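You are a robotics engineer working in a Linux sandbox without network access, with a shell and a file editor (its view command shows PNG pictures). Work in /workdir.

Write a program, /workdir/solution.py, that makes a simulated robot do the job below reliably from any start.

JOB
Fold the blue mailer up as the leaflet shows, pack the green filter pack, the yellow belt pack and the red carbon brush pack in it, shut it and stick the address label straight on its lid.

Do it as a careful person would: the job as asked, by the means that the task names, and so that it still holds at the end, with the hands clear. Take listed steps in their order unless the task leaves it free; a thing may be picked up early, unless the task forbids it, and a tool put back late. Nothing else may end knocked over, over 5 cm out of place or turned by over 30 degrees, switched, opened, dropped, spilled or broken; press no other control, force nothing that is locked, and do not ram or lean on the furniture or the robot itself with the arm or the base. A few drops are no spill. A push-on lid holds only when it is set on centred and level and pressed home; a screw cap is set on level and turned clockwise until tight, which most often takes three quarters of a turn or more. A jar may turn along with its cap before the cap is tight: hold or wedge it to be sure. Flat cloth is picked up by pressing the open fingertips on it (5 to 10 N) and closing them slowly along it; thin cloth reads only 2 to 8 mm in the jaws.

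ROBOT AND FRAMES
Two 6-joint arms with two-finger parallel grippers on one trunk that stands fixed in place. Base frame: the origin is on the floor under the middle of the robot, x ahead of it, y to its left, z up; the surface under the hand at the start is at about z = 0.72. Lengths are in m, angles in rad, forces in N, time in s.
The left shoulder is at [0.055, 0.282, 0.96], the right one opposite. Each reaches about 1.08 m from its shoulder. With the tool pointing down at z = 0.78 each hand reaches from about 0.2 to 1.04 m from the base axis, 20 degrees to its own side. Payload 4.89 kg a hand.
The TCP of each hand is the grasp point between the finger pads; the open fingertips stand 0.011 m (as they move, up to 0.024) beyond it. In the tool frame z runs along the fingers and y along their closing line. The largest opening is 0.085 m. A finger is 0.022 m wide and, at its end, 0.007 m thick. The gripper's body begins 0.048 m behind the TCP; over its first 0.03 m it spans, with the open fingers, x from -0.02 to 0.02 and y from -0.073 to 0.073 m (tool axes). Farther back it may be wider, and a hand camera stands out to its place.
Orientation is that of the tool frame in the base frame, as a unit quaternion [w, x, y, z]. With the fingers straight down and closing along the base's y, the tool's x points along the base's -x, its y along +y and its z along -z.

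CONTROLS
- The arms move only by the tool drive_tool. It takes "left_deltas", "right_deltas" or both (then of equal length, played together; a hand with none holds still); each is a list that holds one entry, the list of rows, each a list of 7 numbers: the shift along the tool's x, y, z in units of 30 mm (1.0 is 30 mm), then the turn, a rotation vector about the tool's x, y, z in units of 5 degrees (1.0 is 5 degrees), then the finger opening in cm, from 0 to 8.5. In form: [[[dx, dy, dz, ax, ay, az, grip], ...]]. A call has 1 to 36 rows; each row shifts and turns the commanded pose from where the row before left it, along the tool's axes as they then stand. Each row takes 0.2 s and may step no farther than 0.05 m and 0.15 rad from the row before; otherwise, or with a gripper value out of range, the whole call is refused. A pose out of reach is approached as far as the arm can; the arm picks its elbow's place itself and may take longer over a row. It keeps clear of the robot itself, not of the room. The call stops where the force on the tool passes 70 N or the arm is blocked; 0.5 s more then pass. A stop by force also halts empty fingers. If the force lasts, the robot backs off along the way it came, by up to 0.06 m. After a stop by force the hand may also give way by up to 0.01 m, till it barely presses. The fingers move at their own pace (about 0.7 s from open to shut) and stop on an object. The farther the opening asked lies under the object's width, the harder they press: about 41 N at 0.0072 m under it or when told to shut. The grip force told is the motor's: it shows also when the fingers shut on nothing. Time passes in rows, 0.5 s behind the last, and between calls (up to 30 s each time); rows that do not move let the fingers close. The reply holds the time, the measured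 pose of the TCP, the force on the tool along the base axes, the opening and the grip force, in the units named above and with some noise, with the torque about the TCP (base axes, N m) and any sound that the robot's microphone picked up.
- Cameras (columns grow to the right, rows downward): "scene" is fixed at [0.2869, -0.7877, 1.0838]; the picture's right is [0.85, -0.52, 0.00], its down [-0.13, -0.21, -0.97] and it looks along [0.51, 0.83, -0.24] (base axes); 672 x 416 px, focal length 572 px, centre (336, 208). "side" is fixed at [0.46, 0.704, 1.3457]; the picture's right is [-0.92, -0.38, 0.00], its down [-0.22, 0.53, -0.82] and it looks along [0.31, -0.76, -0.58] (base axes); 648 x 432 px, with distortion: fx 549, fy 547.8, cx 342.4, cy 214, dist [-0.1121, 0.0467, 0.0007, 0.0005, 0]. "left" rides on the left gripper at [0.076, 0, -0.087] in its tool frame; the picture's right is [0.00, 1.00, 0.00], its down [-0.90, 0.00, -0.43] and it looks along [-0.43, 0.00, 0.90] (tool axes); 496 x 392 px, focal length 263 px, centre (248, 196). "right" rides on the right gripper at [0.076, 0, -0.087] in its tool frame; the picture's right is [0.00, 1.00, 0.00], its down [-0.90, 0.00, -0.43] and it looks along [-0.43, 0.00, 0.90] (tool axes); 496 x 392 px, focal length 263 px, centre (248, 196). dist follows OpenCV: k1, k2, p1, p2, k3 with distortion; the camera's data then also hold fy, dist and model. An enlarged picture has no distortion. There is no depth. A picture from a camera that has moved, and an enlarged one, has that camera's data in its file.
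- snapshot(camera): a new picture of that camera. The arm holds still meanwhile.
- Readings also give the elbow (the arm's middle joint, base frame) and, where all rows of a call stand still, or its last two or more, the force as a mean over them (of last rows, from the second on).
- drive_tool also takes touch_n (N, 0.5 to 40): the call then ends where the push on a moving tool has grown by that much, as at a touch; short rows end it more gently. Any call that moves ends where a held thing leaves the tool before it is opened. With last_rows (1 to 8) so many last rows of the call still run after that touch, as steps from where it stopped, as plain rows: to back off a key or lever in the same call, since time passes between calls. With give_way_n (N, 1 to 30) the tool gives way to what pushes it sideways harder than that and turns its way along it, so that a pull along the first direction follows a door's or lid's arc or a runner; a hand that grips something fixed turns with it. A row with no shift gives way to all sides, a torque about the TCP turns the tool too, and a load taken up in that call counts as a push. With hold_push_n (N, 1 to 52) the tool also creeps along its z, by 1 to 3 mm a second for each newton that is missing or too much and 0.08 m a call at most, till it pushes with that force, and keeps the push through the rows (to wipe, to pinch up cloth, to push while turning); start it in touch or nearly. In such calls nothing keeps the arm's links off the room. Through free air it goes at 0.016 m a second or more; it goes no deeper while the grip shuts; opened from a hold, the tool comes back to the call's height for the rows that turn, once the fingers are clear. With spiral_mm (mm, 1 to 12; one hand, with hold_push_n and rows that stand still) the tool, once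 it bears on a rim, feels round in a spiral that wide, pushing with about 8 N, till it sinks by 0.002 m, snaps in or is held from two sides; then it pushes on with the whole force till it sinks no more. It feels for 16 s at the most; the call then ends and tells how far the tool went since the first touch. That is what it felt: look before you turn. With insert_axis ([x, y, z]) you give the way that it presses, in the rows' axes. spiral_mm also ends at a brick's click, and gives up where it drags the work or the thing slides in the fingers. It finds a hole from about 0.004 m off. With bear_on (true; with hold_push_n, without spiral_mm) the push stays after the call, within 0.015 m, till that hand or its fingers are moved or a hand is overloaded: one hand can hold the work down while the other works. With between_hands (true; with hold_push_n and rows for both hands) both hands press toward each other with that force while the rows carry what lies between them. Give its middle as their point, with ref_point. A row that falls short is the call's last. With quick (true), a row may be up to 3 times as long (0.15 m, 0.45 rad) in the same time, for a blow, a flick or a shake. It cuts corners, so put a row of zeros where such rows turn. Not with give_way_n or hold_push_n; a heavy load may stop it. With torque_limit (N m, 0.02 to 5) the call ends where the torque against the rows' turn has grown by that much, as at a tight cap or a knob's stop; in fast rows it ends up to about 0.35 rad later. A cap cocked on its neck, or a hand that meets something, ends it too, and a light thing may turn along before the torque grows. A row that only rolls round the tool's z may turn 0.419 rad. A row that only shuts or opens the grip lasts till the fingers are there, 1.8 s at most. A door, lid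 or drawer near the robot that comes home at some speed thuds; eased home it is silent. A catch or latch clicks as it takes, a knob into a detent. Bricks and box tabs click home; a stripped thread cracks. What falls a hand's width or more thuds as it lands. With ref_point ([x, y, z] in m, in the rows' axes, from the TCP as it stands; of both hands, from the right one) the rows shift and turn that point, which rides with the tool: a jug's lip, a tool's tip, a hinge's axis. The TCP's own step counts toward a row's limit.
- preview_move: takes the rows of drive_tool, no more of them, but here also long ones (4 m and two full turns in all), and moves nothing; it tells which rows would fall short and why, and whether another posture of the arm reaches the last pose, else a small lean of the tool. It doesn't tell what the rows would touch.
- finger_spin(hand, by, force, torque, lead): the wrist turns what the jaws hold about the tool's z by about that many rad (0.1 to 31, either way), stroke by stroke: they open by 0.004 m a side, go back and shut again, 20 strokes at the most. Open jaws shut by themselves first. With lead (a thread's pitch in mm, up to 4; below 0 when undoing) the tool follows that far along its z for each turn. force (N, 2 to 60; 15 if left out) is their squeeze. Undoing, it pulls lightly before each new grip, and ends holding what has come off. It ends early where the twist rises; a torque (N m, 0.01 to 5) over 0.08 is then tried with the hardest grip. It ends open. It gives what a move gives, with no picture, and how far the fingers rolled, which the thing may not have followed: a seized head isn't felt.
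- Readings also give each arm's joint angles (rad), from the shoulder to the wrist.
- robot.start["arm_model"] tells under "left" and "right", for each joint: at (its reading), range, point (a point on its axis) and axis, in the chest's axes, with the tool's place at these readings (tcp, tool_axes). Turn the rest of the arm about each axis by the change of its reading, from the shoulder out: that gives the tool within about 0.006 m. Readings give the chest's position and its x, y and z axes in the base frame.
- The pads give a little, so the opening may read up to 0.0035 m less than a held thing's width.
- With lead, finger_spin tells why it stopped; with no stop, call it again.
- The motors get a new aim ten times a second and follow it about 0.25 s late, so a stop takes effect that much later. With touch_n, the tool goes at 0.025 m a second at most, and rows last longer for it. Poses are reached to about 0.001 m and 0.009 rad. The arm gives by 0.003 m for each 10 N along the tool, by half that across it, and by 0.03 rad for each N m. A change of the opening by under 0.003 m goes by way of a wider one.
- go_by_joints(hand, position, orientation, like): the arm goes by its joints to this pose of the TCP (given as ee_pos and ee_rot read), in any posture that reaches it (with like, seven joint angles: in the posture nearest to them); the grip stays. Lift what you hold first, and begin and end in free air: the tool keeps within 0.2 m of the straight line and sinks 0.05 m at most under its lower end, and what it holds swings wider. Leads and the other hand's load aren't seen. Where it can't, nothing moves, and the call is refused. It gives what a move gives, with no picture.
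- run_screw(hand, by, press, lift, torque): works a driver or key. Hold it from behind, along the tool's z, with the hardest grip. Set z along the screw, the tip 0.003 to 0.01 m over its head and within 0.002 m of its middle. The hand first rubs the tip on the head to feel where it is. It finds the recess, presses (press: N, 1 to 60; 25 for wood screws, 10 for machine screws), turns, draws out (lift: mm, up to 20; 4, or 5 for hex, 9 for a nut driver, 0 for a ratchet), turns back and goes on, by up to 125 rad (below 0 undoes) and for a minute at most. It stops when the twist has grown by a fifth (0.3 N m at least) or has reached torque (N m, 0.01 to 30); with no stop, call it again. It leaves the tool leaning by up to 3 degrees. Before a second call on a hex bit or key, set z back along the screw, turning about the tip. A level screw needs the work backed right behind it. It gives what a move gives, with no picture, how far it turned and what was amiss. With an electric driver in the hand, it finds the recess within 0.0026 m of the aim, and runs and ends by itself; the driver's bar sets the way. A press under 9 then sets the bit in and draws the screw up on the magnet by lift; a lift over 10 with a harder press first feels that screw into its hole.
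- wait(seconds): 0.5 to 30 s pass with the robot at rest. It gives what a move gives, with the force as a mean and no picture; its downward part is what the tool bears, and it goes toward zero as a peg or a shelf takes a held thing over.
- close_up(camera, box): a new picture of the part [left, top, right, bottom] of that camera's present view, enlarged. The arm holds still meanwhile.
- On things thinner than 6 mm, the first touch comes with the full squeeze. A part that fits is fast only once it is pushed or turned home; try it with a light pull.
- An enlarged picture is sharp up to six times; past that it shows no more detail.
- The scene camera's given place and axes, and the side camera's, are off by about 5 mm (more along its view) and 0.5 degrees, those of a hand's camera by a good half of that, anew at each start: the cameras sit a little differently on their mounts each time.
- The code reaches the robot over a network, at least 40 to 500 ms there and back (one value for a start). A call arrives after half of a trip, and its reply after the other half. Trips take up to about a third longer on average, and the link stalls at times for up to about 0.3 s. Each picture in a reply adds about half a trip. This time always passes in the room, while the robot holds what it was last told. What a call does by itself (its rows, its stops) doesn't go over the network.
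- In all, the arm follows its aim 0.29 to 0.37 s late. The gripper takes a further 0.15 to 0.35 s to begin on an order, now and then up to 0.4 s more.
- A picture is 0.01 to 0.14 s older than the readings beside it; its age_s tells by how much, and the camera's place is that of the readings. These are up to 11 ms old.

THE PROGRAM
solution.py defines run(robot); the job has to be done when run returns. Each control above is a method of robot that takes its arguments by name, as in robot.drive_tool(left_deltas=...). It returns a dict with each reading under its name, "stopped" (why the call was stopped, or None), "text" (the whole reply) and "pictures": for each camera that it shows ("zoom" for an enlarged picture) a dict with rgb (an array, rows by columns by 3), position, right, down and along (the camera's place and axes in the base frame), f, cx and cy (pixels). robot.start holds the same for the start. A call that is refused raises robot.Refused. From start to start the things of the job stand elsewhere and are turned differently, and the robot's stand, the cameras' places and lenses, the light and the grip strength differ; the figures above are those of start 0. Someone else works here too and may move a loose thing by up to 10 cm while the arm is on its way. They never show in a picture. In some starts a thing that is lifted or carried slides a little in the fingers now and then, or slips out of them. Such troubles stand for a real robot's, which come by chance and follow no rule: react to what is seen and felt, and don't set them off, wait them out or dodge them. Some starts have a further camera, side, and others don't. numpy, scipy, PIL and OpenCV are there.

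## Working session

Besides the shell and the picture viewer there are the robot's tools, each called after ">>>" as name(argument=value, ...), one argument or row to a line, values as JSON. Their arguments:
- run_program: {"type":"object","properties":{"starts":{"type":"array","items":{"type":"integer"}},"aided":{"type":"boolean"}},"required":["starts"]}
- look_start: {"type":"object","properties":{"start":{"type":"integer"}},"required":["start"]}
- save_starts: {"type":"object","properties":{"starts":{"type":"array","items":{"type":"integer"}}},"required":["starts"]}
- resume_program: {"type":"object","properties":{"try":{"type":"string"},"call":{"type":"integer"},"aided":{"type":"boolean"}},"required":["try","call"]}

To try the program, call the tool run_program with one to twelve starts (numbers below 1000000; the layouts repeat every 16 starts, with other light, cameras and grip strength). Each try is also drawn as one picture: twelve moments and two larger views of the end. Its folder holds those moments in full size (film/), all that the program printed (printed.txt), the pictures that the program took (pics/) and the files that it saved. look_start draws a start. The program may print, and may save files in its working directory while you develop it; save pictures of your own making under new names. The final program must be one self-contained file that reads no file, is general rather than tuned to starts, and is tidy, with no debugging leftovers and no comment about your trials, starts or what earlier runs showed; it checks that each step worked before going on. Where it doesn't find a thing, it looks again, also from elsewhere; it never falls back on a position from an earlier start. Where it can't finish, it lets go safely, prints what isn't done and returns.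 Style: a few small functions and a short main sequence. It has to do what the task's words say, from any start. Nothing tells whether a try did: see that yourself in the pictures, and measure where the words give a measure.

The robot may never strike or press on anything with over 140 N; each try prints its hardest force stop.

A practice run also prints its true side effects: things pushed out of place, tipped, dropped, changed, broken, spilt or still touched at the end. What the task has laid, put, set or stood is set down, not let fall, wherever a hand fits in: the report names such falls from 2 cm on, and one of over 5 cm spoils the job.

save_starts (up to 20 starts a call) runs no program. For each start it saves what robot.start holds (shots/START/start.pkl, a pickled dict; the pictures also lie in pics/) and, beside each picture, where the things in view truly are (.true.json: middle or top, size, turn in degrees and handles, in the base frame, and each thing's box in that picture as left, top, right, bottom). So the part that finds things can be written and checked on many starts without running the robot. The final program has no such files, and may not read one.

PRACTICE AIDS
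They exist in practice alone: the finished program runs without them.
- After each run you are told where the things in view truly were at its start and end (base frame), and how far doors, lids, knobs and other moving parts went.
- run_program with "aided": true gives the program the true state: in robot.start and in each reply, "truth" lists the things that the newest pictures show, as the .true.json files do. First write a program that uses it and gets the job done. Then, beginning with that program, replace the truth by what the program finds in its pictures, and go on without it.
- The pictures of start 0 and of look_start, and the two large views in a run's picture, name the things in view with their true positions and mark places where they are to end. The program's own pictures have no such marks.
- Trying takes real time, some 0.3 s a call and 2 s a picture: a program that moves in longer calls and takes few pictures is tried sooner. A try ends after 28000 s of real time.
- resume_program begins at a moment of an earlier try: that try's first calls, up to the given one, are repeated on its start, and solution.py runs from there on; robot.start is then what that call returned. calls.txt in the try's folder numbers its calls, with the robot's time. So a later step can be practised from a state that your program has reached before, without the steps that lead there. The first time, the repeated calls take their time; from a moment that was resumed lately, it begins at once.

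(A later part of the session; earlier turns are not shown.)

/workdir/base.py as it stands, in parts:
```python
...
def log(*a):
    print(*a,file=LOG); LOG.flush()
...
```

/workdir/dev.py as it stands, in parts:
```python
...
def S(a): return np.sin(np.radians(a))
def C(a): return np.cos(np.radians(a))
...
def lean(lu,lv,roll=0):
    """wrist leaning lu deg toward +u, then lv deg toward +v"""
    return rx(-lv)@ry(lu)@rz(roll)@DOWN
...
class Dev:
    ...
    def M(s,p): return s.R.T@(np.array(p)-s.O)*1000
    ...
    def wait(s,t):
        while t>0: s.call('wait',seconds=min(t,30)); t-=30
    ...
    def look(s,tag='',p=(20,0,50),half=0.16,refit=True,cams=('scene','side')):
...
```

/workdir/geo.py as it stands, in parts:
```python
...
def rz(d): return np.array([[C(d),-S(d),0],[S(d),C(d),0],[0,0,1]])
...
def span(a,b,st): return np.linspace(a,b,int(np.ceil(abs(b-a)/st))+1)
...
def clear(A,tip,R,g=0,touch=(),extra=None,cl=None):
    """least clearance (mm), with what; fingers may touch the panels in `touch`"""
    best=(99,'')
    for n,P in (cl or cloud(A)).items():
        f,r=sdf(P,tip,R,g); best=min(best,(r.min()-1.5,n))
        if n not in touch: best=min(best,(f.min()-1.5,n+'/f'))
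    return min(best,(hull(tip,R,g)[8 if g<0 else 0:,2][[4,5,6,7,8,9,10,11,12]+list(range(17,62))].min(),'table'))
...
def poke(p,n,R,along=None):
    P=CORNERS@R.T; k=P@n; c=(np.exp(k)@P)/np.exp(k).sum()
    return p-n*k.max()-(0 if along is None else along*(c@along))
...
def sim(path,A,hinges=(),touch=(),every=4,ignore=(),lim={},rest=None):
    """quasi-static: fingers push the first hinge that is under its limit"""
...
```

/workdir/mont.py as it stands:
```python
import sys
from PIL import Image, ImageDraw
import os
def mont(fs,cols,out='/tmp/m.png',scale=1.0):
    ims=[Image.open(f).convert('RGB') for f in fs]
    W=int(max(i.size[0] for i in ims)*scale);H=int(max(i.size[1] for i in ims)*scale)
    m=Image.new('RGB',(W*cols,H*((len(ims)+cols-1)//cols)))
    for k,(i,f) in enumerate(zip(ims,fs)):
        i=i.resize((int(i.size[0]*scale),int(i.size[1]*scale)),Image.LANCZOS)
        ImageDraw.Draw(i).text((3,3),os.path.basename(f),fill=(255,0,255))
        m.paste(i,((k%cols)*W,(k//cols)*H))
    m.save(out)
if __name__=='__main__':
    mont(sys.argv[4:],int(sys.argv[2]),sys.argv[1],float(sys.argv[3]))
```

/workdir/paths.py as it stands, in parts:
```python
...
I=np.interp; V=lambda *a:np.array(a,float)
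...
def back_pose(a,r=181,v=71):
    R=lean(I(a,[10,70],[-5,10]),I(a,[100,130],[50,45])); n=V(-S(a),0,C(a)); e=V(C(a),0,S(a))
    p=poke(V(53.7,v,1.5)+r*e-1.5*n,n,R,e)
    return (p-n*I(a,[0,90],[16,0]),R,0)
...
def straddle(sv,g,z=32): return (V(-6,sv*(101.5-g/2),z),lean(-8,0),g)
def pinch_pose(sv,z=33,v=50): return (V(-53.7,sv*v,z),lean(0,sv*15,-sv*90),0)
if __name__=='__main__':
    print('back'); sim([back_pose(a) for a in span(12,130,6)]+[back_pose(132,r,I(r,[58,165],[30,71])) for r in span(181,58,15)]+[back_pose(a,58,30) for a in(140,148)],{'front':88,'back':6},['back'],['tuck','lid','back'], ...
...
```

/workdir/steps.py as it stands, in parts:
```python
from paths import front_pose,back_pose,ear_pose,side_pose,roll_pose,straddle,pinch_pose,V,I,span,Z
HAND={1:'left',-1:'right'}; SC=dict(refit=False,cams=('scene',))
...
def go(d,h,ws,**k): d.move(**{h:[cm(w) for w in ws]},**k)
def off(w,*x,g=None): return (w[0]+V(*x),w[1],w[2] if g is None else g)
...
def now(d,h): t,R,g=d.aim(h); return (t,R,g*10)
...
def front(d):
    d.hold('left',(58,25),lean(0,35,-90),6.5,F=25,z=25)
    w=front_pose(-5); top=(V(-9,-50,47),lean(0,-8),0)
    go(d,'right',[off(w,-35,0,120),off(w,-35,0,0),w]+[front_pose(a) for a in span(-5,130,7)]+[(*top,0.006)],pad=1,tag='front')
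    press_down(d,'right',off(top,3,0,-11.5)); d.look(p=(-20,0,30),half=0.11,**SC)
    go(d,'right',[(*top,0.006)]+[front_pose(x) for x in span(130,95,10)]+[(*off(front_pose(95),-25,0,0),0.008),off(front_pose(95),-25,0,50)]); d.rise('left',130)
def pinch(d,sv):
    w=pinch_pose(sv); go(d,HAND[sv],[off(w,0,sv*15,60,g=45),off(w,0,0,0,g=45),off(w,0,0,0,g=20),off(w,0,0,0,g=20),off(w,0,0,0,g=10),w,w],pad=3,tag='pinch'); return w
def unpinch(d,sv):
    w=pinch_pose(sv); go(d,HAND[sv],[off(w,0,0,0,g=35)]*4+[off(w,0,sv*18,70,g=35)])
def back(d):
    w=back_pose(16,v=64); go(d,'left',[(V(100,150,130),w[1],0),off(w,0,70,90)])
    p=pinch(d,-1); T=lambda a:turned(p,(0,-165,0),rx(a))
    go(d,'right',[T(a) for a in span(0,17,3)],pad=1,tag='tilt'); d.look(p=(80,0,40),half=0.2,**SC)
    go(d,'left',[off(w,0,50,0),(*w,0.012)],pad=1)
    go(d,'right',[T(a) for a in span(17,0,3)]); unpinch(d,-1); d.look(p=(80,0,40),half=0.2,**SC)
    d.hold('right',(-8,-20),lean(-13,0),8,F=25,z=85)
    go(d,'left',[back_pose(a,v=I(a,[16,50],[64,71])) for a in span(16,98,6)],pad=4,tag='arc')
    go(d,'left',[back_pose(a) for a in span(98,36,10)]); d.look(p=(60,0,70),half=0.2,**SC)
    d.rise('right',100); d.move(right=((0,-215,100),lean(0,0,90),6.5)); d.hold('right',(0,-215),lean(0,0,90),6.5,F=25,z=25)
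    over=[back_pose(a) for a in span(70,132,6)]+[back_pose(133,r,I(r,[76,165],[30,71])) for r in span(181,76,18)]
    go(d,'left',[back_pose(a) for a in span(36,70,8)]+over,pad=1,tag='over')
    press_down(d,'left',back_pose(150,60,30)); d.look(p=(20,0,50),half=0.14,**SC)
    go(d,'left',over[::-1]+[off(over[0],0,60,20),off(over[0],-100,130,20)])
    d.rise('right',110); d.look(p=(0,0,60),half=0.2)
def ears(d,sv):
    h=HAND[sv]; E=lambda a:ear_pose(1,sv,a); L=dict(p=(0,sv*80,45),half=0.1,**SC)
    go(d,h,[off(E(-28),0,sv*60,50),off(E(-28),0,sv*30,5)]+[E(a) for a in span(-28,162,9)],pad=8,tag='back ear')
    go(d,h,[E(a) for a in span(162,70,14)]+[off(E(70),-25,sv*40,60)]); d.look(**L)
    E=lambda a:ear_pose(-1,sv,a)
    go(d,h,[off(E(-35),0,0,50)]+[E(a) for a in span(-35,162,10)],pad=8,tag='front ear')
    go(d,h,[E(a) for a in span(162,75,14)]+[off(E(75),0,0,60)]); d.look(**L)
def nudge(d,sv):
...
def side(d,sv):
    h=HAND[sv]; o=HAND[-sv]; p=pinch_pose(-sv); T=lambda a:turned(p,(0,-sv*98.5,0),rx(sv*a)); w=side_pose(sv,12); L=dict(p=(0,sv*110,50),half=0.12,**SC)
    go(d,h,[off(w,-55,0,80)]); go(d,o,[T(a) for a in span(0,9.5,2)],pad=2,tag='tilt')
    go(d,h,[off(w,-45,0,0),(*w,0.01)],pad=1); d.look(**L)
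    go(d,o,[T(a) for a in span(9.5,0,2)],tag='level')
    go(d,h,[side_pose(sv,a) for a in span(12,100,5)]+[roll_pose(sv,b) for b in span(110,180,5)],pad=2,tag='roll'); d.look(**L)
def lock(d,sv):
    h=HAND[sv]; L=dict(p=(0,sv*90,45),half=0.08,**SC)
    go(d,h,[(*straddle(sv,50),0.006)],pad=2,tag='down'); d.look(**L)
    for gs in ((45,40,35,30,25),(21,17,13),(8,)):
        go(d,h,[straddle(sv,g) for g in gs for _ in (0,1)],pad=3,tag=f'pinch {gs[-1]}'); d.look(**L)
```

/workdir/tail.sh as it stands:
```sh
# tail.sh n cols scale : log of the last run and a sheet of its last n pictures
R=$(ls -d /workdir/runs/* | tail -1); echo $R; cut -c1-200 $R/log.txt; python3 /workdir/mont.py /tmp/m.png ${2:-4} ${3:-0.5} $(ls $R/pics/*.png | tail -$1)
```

View /tmp/m.png

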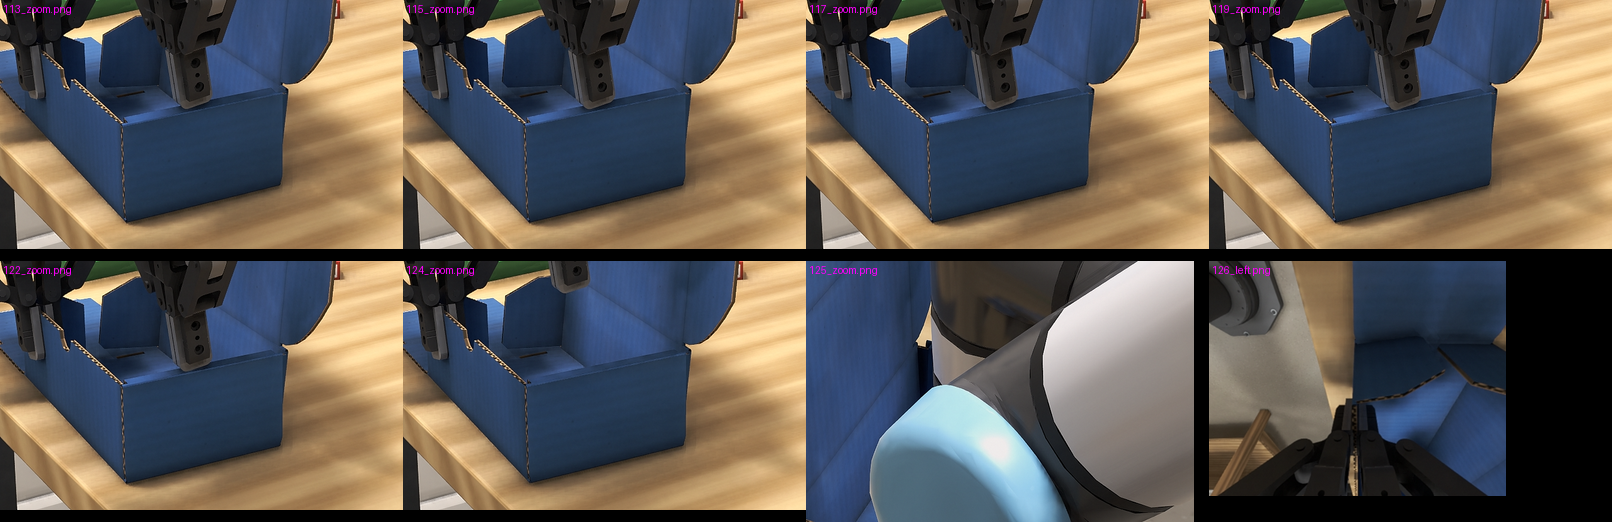

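```bash
cd /workdir
cat >> paths.py <<'EOF'
EOF
python3 - <<'EOF'
s=open('/workdir/paths.py').read()
a=s.index("if __name__")
s=s[:a]+'''def wing_pose(sv,a):
    e=V(-S(a),sv*C(a),0); n=V(-C(a),-sv*S(a),0)
    R=lean(I(a,[-15,30,150],[10,-10,-28]),sv*I(a,[90,150],[50,30]))
    p=poke(V(I(a,[-20,0,30,70,130],[66,58,48,55,69]),sv*87.5,117)+e*42-n*1.5,n,R,e); p[2]=117
    return (p,R,0)
HINGE=V(53.7,0,65.3)
def corner(E): return HINGE+104*V(-C(E),0,S(E))
def tuck_pose(T,sv=-1,E=94):
    """pinch on the tuck, turned by T from upright; beyond 65 the upper fingertip pushes on"""
    lam=min(T,65); R=lean(-lam,0,-sv*90); g=I(T,[65,85],[0,40]); c=corner(E)+V(0,sv*30,0)
    return (c+I(T,[65,100],[28,36])*V(-S(T),0,C(T))+V(C(lam),0,-S(lam))*0-V(-C(lam),0,-S(lam))*(-g/2),R,g)
def lid_pose(E,T,sv=-1,sa=33,sb=36):
    """fingertips on lid and tuck either side of their corner"""
    c=corner(E)+V(0,sv*-15,0); A=c+sa*V(C(E),0,-S(E))+1.5*V(S(E),0,C(E)); t=T-E
    B=c+sb*V(-C(t),0,-S(t))+1.5*V(-S(t),0,C(t)); d=A-B
    return ((A+B)/2,lean(-np.degrees(np.arctan2(d[2],d[0])),0,-sv*90),np.linalg.norm(d))
if __name__=='__main__':
    A={'front':88,'back':86}
    for s_ in 'LR': A.update({s_+k:90 for k in('fe','be','out','top','in')})
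    print('wing'); sim([wing_pose(1,a) for a in span(-20,150,9)],A,['Lwing'],['Lwing'],every=2)
    A.update(Lwing=85,Rwing=85)
    print('tuck'); sim([tuck_pose(T) for T in span(70,125,5)],{**A,'tuck':60},['tuck'],['tuck'],every=2)
    for E,T in((80,50),(60,55),(50,70),(40,100),(33,118),(26,116)):
        w=lid_pose(E,T); print(E,T,w[0],round(w[2]),round(np.degrees(np.arcsin(-w[1][0,2]))),clear({**A,'back':90,'lid':90-E,'tuck':max(T,70)},*w,('lid','tuck')))
'''
open('/workdir/paths.py','w').write(s)
s=open('/workdir/steps.py').read()
s=s.replace('pinch_pose,V','pinch_pose,wing_pose,tuck_pose,lid_pose,corner,V')
a=s.index('def lock')
s=s[:a]+'''def lock(d,sv):
    h=HAND[sv]; L=dict(p=(0,sv*90,45),half=0.08,**SC)
    go(d,h,[(*straddle(sv,50),0.007)]+[straddle(sv,g) for g in (45,40,35,30,25,21,17,13,8) for _ in (0,1)],pad=3,tag='pinch')
    top=(V(-6,sv*93.5,74),lean(-8,0),0)
    go(d,h,[straddle(sv,g) for g in (14,14,14,20,25)]+[straddle(sv,25,80)]+[off(top,0,0,6)]*3+[top,(*off(top,0,0,-18),0.003)],pad=2,tag='seat')
    go(d,h,[off(top,0,0,0),off(top,-10,sv*40,60)]); d.look(**L)
PACKS={'green filter pack':(50,-1),'red carbon brush pack':(36,1),'yellow belt pack':(42,0)}
def pack(d,name):
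    w,sv=PACKS[name]; t=d.T[name]; p=d.M(t['centre']); psi=(t['yaw']-np.degrees(np.arctan2(d.R[1,0],d.R[0,0]))+90)%180-90
    R0=lean(-10,0); g=(V(p[0],p[1],6.5),rz(psi)@R0,w+28); h='left'
    go(d,h,[off(now(d,h),0,0,0),(V(-20,190,130),g[1],w+28),off(g,0,0,100),off(g,0,0,25),(*g,0.012)]+[off(g,0,0,0,g=w-9)]*2,pad=3,tag='grip')
    q=(V(4,sv*18 if sv else 7,9.5),R0,w-9)
    go(d,h,[off(g,0,0,95,g=w-9),(V(-5,190,105),R0,w-9),off(q,-9,0,95),off(q,0,0,12)],pad=1,tag='carry')
    go(d,h,[(*off(q,0,0,-4),0.003)],kw=dict(touch_n=4),tag='set')
    q=now(d,h); go(d,h,[off(q,0,0,0,g=w+5)]*4+[off(q,0,0,30,g=w+5)],tag='free')
    if sv:
        a=(V(4,sv*(18-w/2-20),8),R0,0); b=(V(4,sv*(80-w-12),8),R0,0)
        go(d,h,[off(a,0,0,28),off(a,0,0,28),off(a,0,0,28),a,(*b,0.008),b,off(b,0,-sv*8,0),off(a,0,0,30)],tag='shove')
    go(d,h,[(V(-15,0,120),R0,80)]); d.look(p=(0,0,30),half=0.12,refit=False,cams=('left',))
    log('     pack at',np.round(d.M(d.T[name]['centre']),1),d.T[name]['yaw'])
def wing(d,sv,top=150):
    h=HAND[sv]; E=lambda a:wing_pose(sv,a)
    go(d,h,[off(E(-22),-60,sv*90,30),off(E(-22),0,sv*50,15)]+[E(a) for a in span(-22,top,9)],pad=8,tag='wing'); d.look(p=(40,0,110),half=0.13,**SC)
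    go(d,h,[E(a) for a in span(top,65,14)]+[off(E(65),-40,sv*50,40)]); d.look(p=(40,0,110),half=0.13,**SC)
def tuck(d,sv=-1):
    h=HAND[sv]; w=tuck_pose(0); L=dict(p=(30,0,150),half=0.14,**SC)
    go(d,h,[(V(-20,sv*170,260),w[1],60),off(w,6,0,60,g=60),off(w,6,0,0,g=60)]+[off(w,0,0,0,g=g) for g in(40,25,15,8,0,0)],pad=2,tag='tuck grip'); d.look(**L)
    go(d,h,[tuck_pose(T) for T in span(0,65,6)],pad=1,tag='turn'); d.look(**L)
    go(d,h,[tuck_pose(T) for T in span(65,125,4)],pad=6,tag='push'); d.look(**L)
    w=tuck_pose(125); go(d,h,[(*off(w,-15,0,25),0.008),(*off(w,-60,0,45),0.01),off(w,-70,0,90)]); d.look(**L)
def lid(d,sv=-1):
    h=HAND[sv]; o=HAND[-sv]; L=dict(p=(0,0,90),half=0.13,**SC)
    R=lean(0,-sv*35,sv*90); w=(V(0,-sv*104,66.7+6.3),R,60)
    go(d,o,[off(w,0,-sv*30,50),off(w,0,0,6),(*off(w,0,0,-8),0.003)],pad=1,tag='hold wall')
    s=lid_pose(60,50); first=(corner(98)+V(-32,sv*-15,-12),lean(10,0,-sv*90),85)
    go(d,h,[off(first,0,0,90),first]+[(corner(E)+V(-32,sv*-15,-12),first[1],85) for E in span(98,68,5)]+[s],pad=1,tag='lid 60'); d.look(**L)
    P=lambda t:lid_pose(I(t,[0,.4,.8,1],[60,45,35,26]),I(t,[0,.8,1],[50,118,116]))
    go(d,h,[P(t) for t in span(0,.6,.05)],pad=1,tag='tuck'); d.look(**L)
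    go(d,h,[P(t) for t in span(.6,1,.04)],pad=1,tag='tuck in'); d.look(**L)
    def Q(E):
        R=lean(-I(E,[5,26],[0,25]),0,-sv*90); g=I(E,[18,26],[60,48]); x=V(*(R[:,1]*np.sign(R[0,1])))
        return (corner(E)+V(0,sv*-15,0)+30*V(C(E),0,-S(E))+1.5*V(S(E),0,C(E))-x*g/2,R,g)
    go(d,h,[Q(E) for E in span(24,-5,2.5)],pad=8,tag='shut'); d.look(**L)
    go(d,h,[(*off(Q(0),0,0,15),0.004),off(Q(0),0,sv*60,100)]); go(d,o,[off(w,0,-sv*30,70)]); d.look(**L); d.wait(5); d.look(**L)
'''
s=s.replace("span(-28,162,9)","span(-28,170,9)").replace("span(162,70,14)","span(170,70,14)").replace("span(-35,162,10)","span(-35,170,10)").replace("span(162,75,14)","span(170,75,14)").replace("(58,25),lean","(64,25),lean").replace("back_pose(150,60,30)","back_pose(152,60,30)")
open('/workdir/steps.py','w').write(s)
EOF
python3 paths.py
cat > solution.py <<'EOF'
import sys; sys.path.insert(0,'/workdir')
exec(open('/workdir/dev.py').read()); exec(open('/workdir/steps.py').read())
def run(robot):
    d=Dev(robot,(32,99))
    go(d,'right',[(V(-30,-120,120),lean(0,-15,45),45)]); unpinch(d,1); go(d,'left',[(V(-60,200,120),lean(-20,0),0)])
    pinch(d,-1); side(d,1); lock(d,1); unpinch(d,-1); go(d,'right',[(V(-60,-230,160),lean(0,-15,90),45)]); d.look()
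    for n in PACKS: pack(d,n)
EOF
```

```text
wing
0~17:15 0~8:8Lwing 3:10Lwing 16:14 26:17 38:20 52:23 65:23 79:23 96:21 106:25 115:24 138:21 157:14 
  => worst 8.1 Lwing end {'Lwing': 157.0} envelope 0
tuck
79:15 87:18 90:20 100:24 110:26 118:28 128:29 
  => worst 15.0 tuck end {'tuck': 127.5} envelope 0
80 50 [ 24.   15.  161.3] 64 54 (np.float64(27.070913654340043), 'lid')
60 55 [ -7.3  15.  143.8] 63 31 (np.float64(25.858253734612823), 'lid')
50 70 [-19.1  15.  127.4] 58 13 (np.float64(22.650105716694565), 'lid')
40 100 [-22.5  15.  106.9] 47 -13 (np.float64(17.22031653582505), 'lid')
33 118 [-21.6  15.   95.7] 38 -30 (np.float64(13.377227486744427), 'lid')
26 116 [-25.4  15.   86.3] 39 -36 (np.float64(7.6403696764720515), 'front/f')
```

>>> resume_program(
  try="032_start0",
  call=99,
  aided=true,
)

```text
start 0: the program ran to its end; ended at 311 s after 40 calls; force stops 0; side effects: none; picture: runs/033_start0/film.png
truly, at the start (base frame, m): blue mailer middle [0.676, -0.041, 0.721], turned -92.0 degrees; green filter pack middle [0.752, 0.267, 0.729], turned -176.0 degrees; blue mailer inside top [0.68, -0.041, 0.723], turned -92.0 degrees; yellow belt pack middle [0.934, 0.267, 0.728], turned 32.0 degrees; red carbon brush pack middle [0.905, 0.148, 0.729], turned -23.0 degrees; address label middle [0.806, -0.305, 0.795], turned -128.0 degrees; blue mailer left inner wall middle [0.684, 0.158, 0.721], turned to 0.0 degrees (shut 90.0, open 0.0); blue mailer left wall top middle [0.683, 0.124, 0.721], turned to 0.0 degrees (shut 90.0, open 0.0); blue mailer left outer wall middle [0.682, 0.089, 0.721], turned to -0.0 degrees (shut 90.0, open 0.0); blue mailer left front ear middle [0.597, 0.081, 0.721], turned to -0.0 degrees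 (shut 90.0, open 0.0); blue mailer right inner wall middle [0.667, -0.239, 0.721], turned to 0.0 degrees (shut 90.0, open 0.0); blue mailer right wall top middle [0.669, -0.205, 0.721], turned to 0.0 degrees (shut 90.0, open 0.0); blue mailer left back ear middle [0.765, 0.074, 0.721], turned to 0.0 degrees (shut 90.0, open 0.0); label feeder middle [0.844, -0.335, 0.757], turned -128.0 degrees; blue mailer right outer wall middle [0.67, -0.17, 0.721], turned to -0.0 degrees (shut 90.0, open 0.0); blue mailer right front ear middle [0.587, -0.155, 0.721], turned to -0.0 degrees (shut 90.0, open 0.0)
truly, at the end (base frame, m): blue mailer middle [0.643, -0.04, 0.721], turned -93.0 degrees; green filter pack middle [0.76, 0.254, 0.729], turned -179.0 degrees; blue mailer inside top [0.647, -0.04, 0.723], turned -93.0 degrees; yellow belt pack middle [0.648, -0.032, 0.731], turned -3.0 degrees; red carbon brush pack middle [0.648, 0.024, 0.732], turned -2.0 degrees; address label middle [0.806, -0.304, 0.795], turned -129.0 degrees; blue mailer lid middle [0.708, -0.043, 0.836], turned to 0.3 degrees (shut 90.0, open 0.0); blue mailer front wall middle [0.59, -0.038, 0.753], turned to 90.0 degrees (shut 90.0, open 0.0); blue mailer tuck flap middle [0.716, -0.043, 0.915], turned to 0.1 degrees (shut 90.0, open 0.0); blue mailer right wall top middle [0.639, -0.135, 0.785], turned to 87.9 degrees (shut 90.0, open 0.0); blue mailer back wall middle [0.7, -0.043, 0.753], turned to 84.1 degrees (shut 90.0, open 0.0); blue mailer left inner wall middle [0.649, 0.077, 0.787], turned to 56.1 degrees (shut 90.0, open 0.0); blue mailer right inner wall middle [0.639, -0.131, 0.754], turned to 91.4 degrees (shut 90.0, open 0.0); blue mailer left lid wing middle [0.714, 0.067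, 0.836], turned to 0.1 degrees (shut 90.0, open 0.0); blue mailer left front ear middle [0.618, 0.058, 0.752], turned to 85.6 degrees (shut 90.0, open 0.0); blue mailer right lid wing middle [0.703, -0.153, 0.836], turned to 0.8 degrees (shut 90.0, open 0.0)
truly, parts that move: blue mailer left inner wall turns from 90 (shut) to 0 (open) degrees: 0 at the start, 0 to 107.4 on the way, 56.1 at the end; blue mailer left wall top turns from 90 (shut) to 0 (open) degrees: 0 at the start, 0 to 86.3 on the way, 50.4 at the end; blue mailer left outer wall turns from 90 (shut) to 0 (open) degrees: -0 at the start, -0 to 90 on the way, 48.7 at the end; blue mailer left front ear turns from 90 (shut) to 0 (open) degrees: -0 at the start, -0 to 89.5 on the way, 85.6 at the end; blue mailer right inner wall turns from 90 (shut) to 0 (open) degrees: 0 at the start, 0 to 108.4 on the way, 91.4 at the end; blue mailer right wall top turns from 90 (shut) to 0 (open) degrees: 0 at the start, 0 to 88.5 on the way, 87.9 at the end; blue mailer left back ear turns from 90 (shut) to 0 (open) degrees: 0 at the start, 0 to 89.5 on the way, 85.6 at the end; blue mailer right outer wall turns from 90 (shut) to 0 (open) degrees: -0 at the start, -0 to 89.9 on the way, 89.5 at the end
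```

```bash
cd /workdir && ./tail.sh 8 4 0.6; cat $(ls -d runs/* | tail -1)/printed.txt | tail
```

```text
/workdir/runs/033_start0
#103 t=225.6 pinch R tip[-52.9 -48.2  32.7] F[ 0.5 -0.6  1.3] g2.8
#105 t=229.4 tilt R tip[-53.9 -54.   40.6] F[-0.1  0.4  2.2] g2.8
   #107 ANG  BW=84 FW=90 RBE=89 RFE=90 RIW=91 ROW=90 RWT=88 | base [-1. -1. 18.] -93.0 10 real 67
#108 t=234.0 level R tip[-52.8 -47.8  33.2] F[0.9 0.1 1. ] g3.1
#109 t=241.9 roll L tip[-4.2 80.2 65.7] F[ 0.7 -0.2  2.5] g50.3
   #110 ANG  FW=90 LBE=89 LFE=90 LIW=10 LOW=89 LWT=84 RFE=90 RIW=91 ROW=90 RWT=88 | base [-0.  1.  1.] -93.0 0 real 91
   (held thing left) stopped in row 20 (left hand): the held 
#112 t=248.8 pinch L tip[-6.5 96.8 31.6] F[1.5 0.5 1.7] g12.0
#113 t=253.3 seat L tip[-6.3 92.3 66.8] F[-4.1 -1.6 22.4] g0.0
   #115 ANG  BW=84 FW=90 LIW=56 LWT=50 RBE=89 RFE=90 RIW=91 ROW=90 RWT=88 | base [-0.  3.  3.] -93.0 1 real 121
   #119 ANG  FW=90 LBE=86 LFE=86 LIW=56 LOW=51 LWT=50 | base [-0.  3.  1.] -93.0 0 real 127
#120 t=263.1 grip L tip[ 94.7 307.9  18.4] F[ 1.8 -5.4 20.5] g42.7
#121 t=267.2 carry L tip[  3.2 -18.1  18.6] F[ 0.3 -0.5 -0.7] g41.1
#122 t=269.1 set L tip[  3.6 -18.3   4.9] F[1.1 0.5 2.2] g41.1
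#123 t=271.0 free L tip[  4.9 -17.7  33.9] F[0.2 0.1 1.1] g54.9
#124 t=274.7 shove L tip[ 3.4 25.7 36.3] F[ 0.1  0.3 -0.6] g0.1
   #126 ANG  BW=84 FW=90 LFE=86 LIW=56 RFE=90 RIW=91 ROW=90 RWT=88 | base [ 0. -1.  1.] -93.0 0 real 144
     pack at [101.9 298.8   9. ] -179.0
#127 t=281.8 grip L tip[253.1 199.2   7.8] F[-0.5 -0.8  2.6] g36.0
#128 t=286.3 carry L tip[ 3.5 17.  21.2] F[-0.3 -0.6 -1. ] g36.0
#129 t=288.1 set L tip[ 3.6 17.  11. ] F[-0.1  0.1  1.3] g36.0 stopped in row 6 (left hand): the force on the tool changed by as much as was asked; the c
#130 t=289.8 free L tip[ 3.2 17.3 41.7] F[ 0.2  0.2 -0.4] g40.8
#131 t=293.5 shove L tip[  2.9 -21.3  39.3] F[0.4 0.  0.7] g0.0
   #133 ANG  BW=84 FW=90 LFE=86 LIW=56 RFE=90 RIW=91 RWT=88 | base [ 0. -1.  1.] -93.0 0 real 166
     pack at [ 1.9 61.4 12. ] -2.0
#134 t=301.1 grip L tip[275.1 319.5   8.6] F[ 0.2 -1.2  1.6] g41.3
#135 t=305.8 carry L tip[ 3.4  8.4 22.2] F[ 0.7  1.1 -0.1] g41.3
#136 t=307.7 set L tip[ 4.   7.3 11.8] F[ 0.  -0.3 -0.5] g41.3 stopped in row 6 (left hand): the force on the tool changed by as much as was asked; the c
#137 t=309.4 free L tip[ 5.   7.  41.2] F[-0.2 -0.   0.4] g47.0
   #139 ANG  BW=84 FW=90 LFE=86 LIW=56 RIW=91 RWT=88 | base [ 0. -1.  1.] -93.0 0 real 187
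     pack at [ 4.6  7.4 11. ] -3.0
```

View /tmp/m.png

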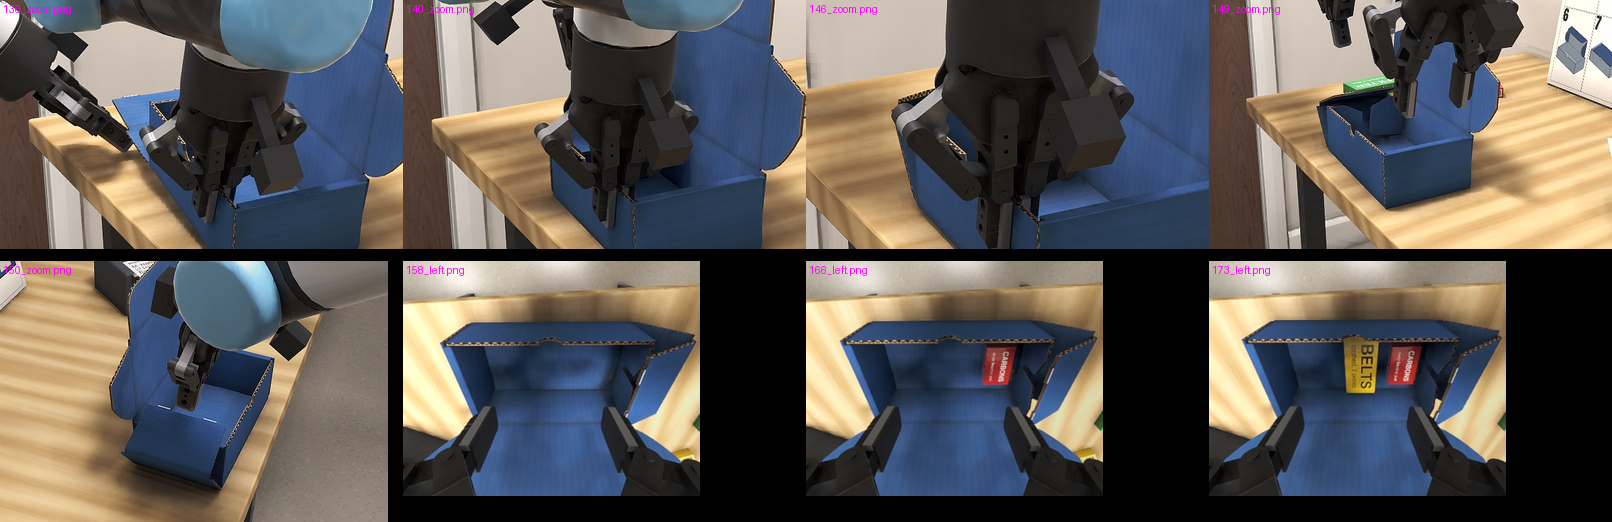

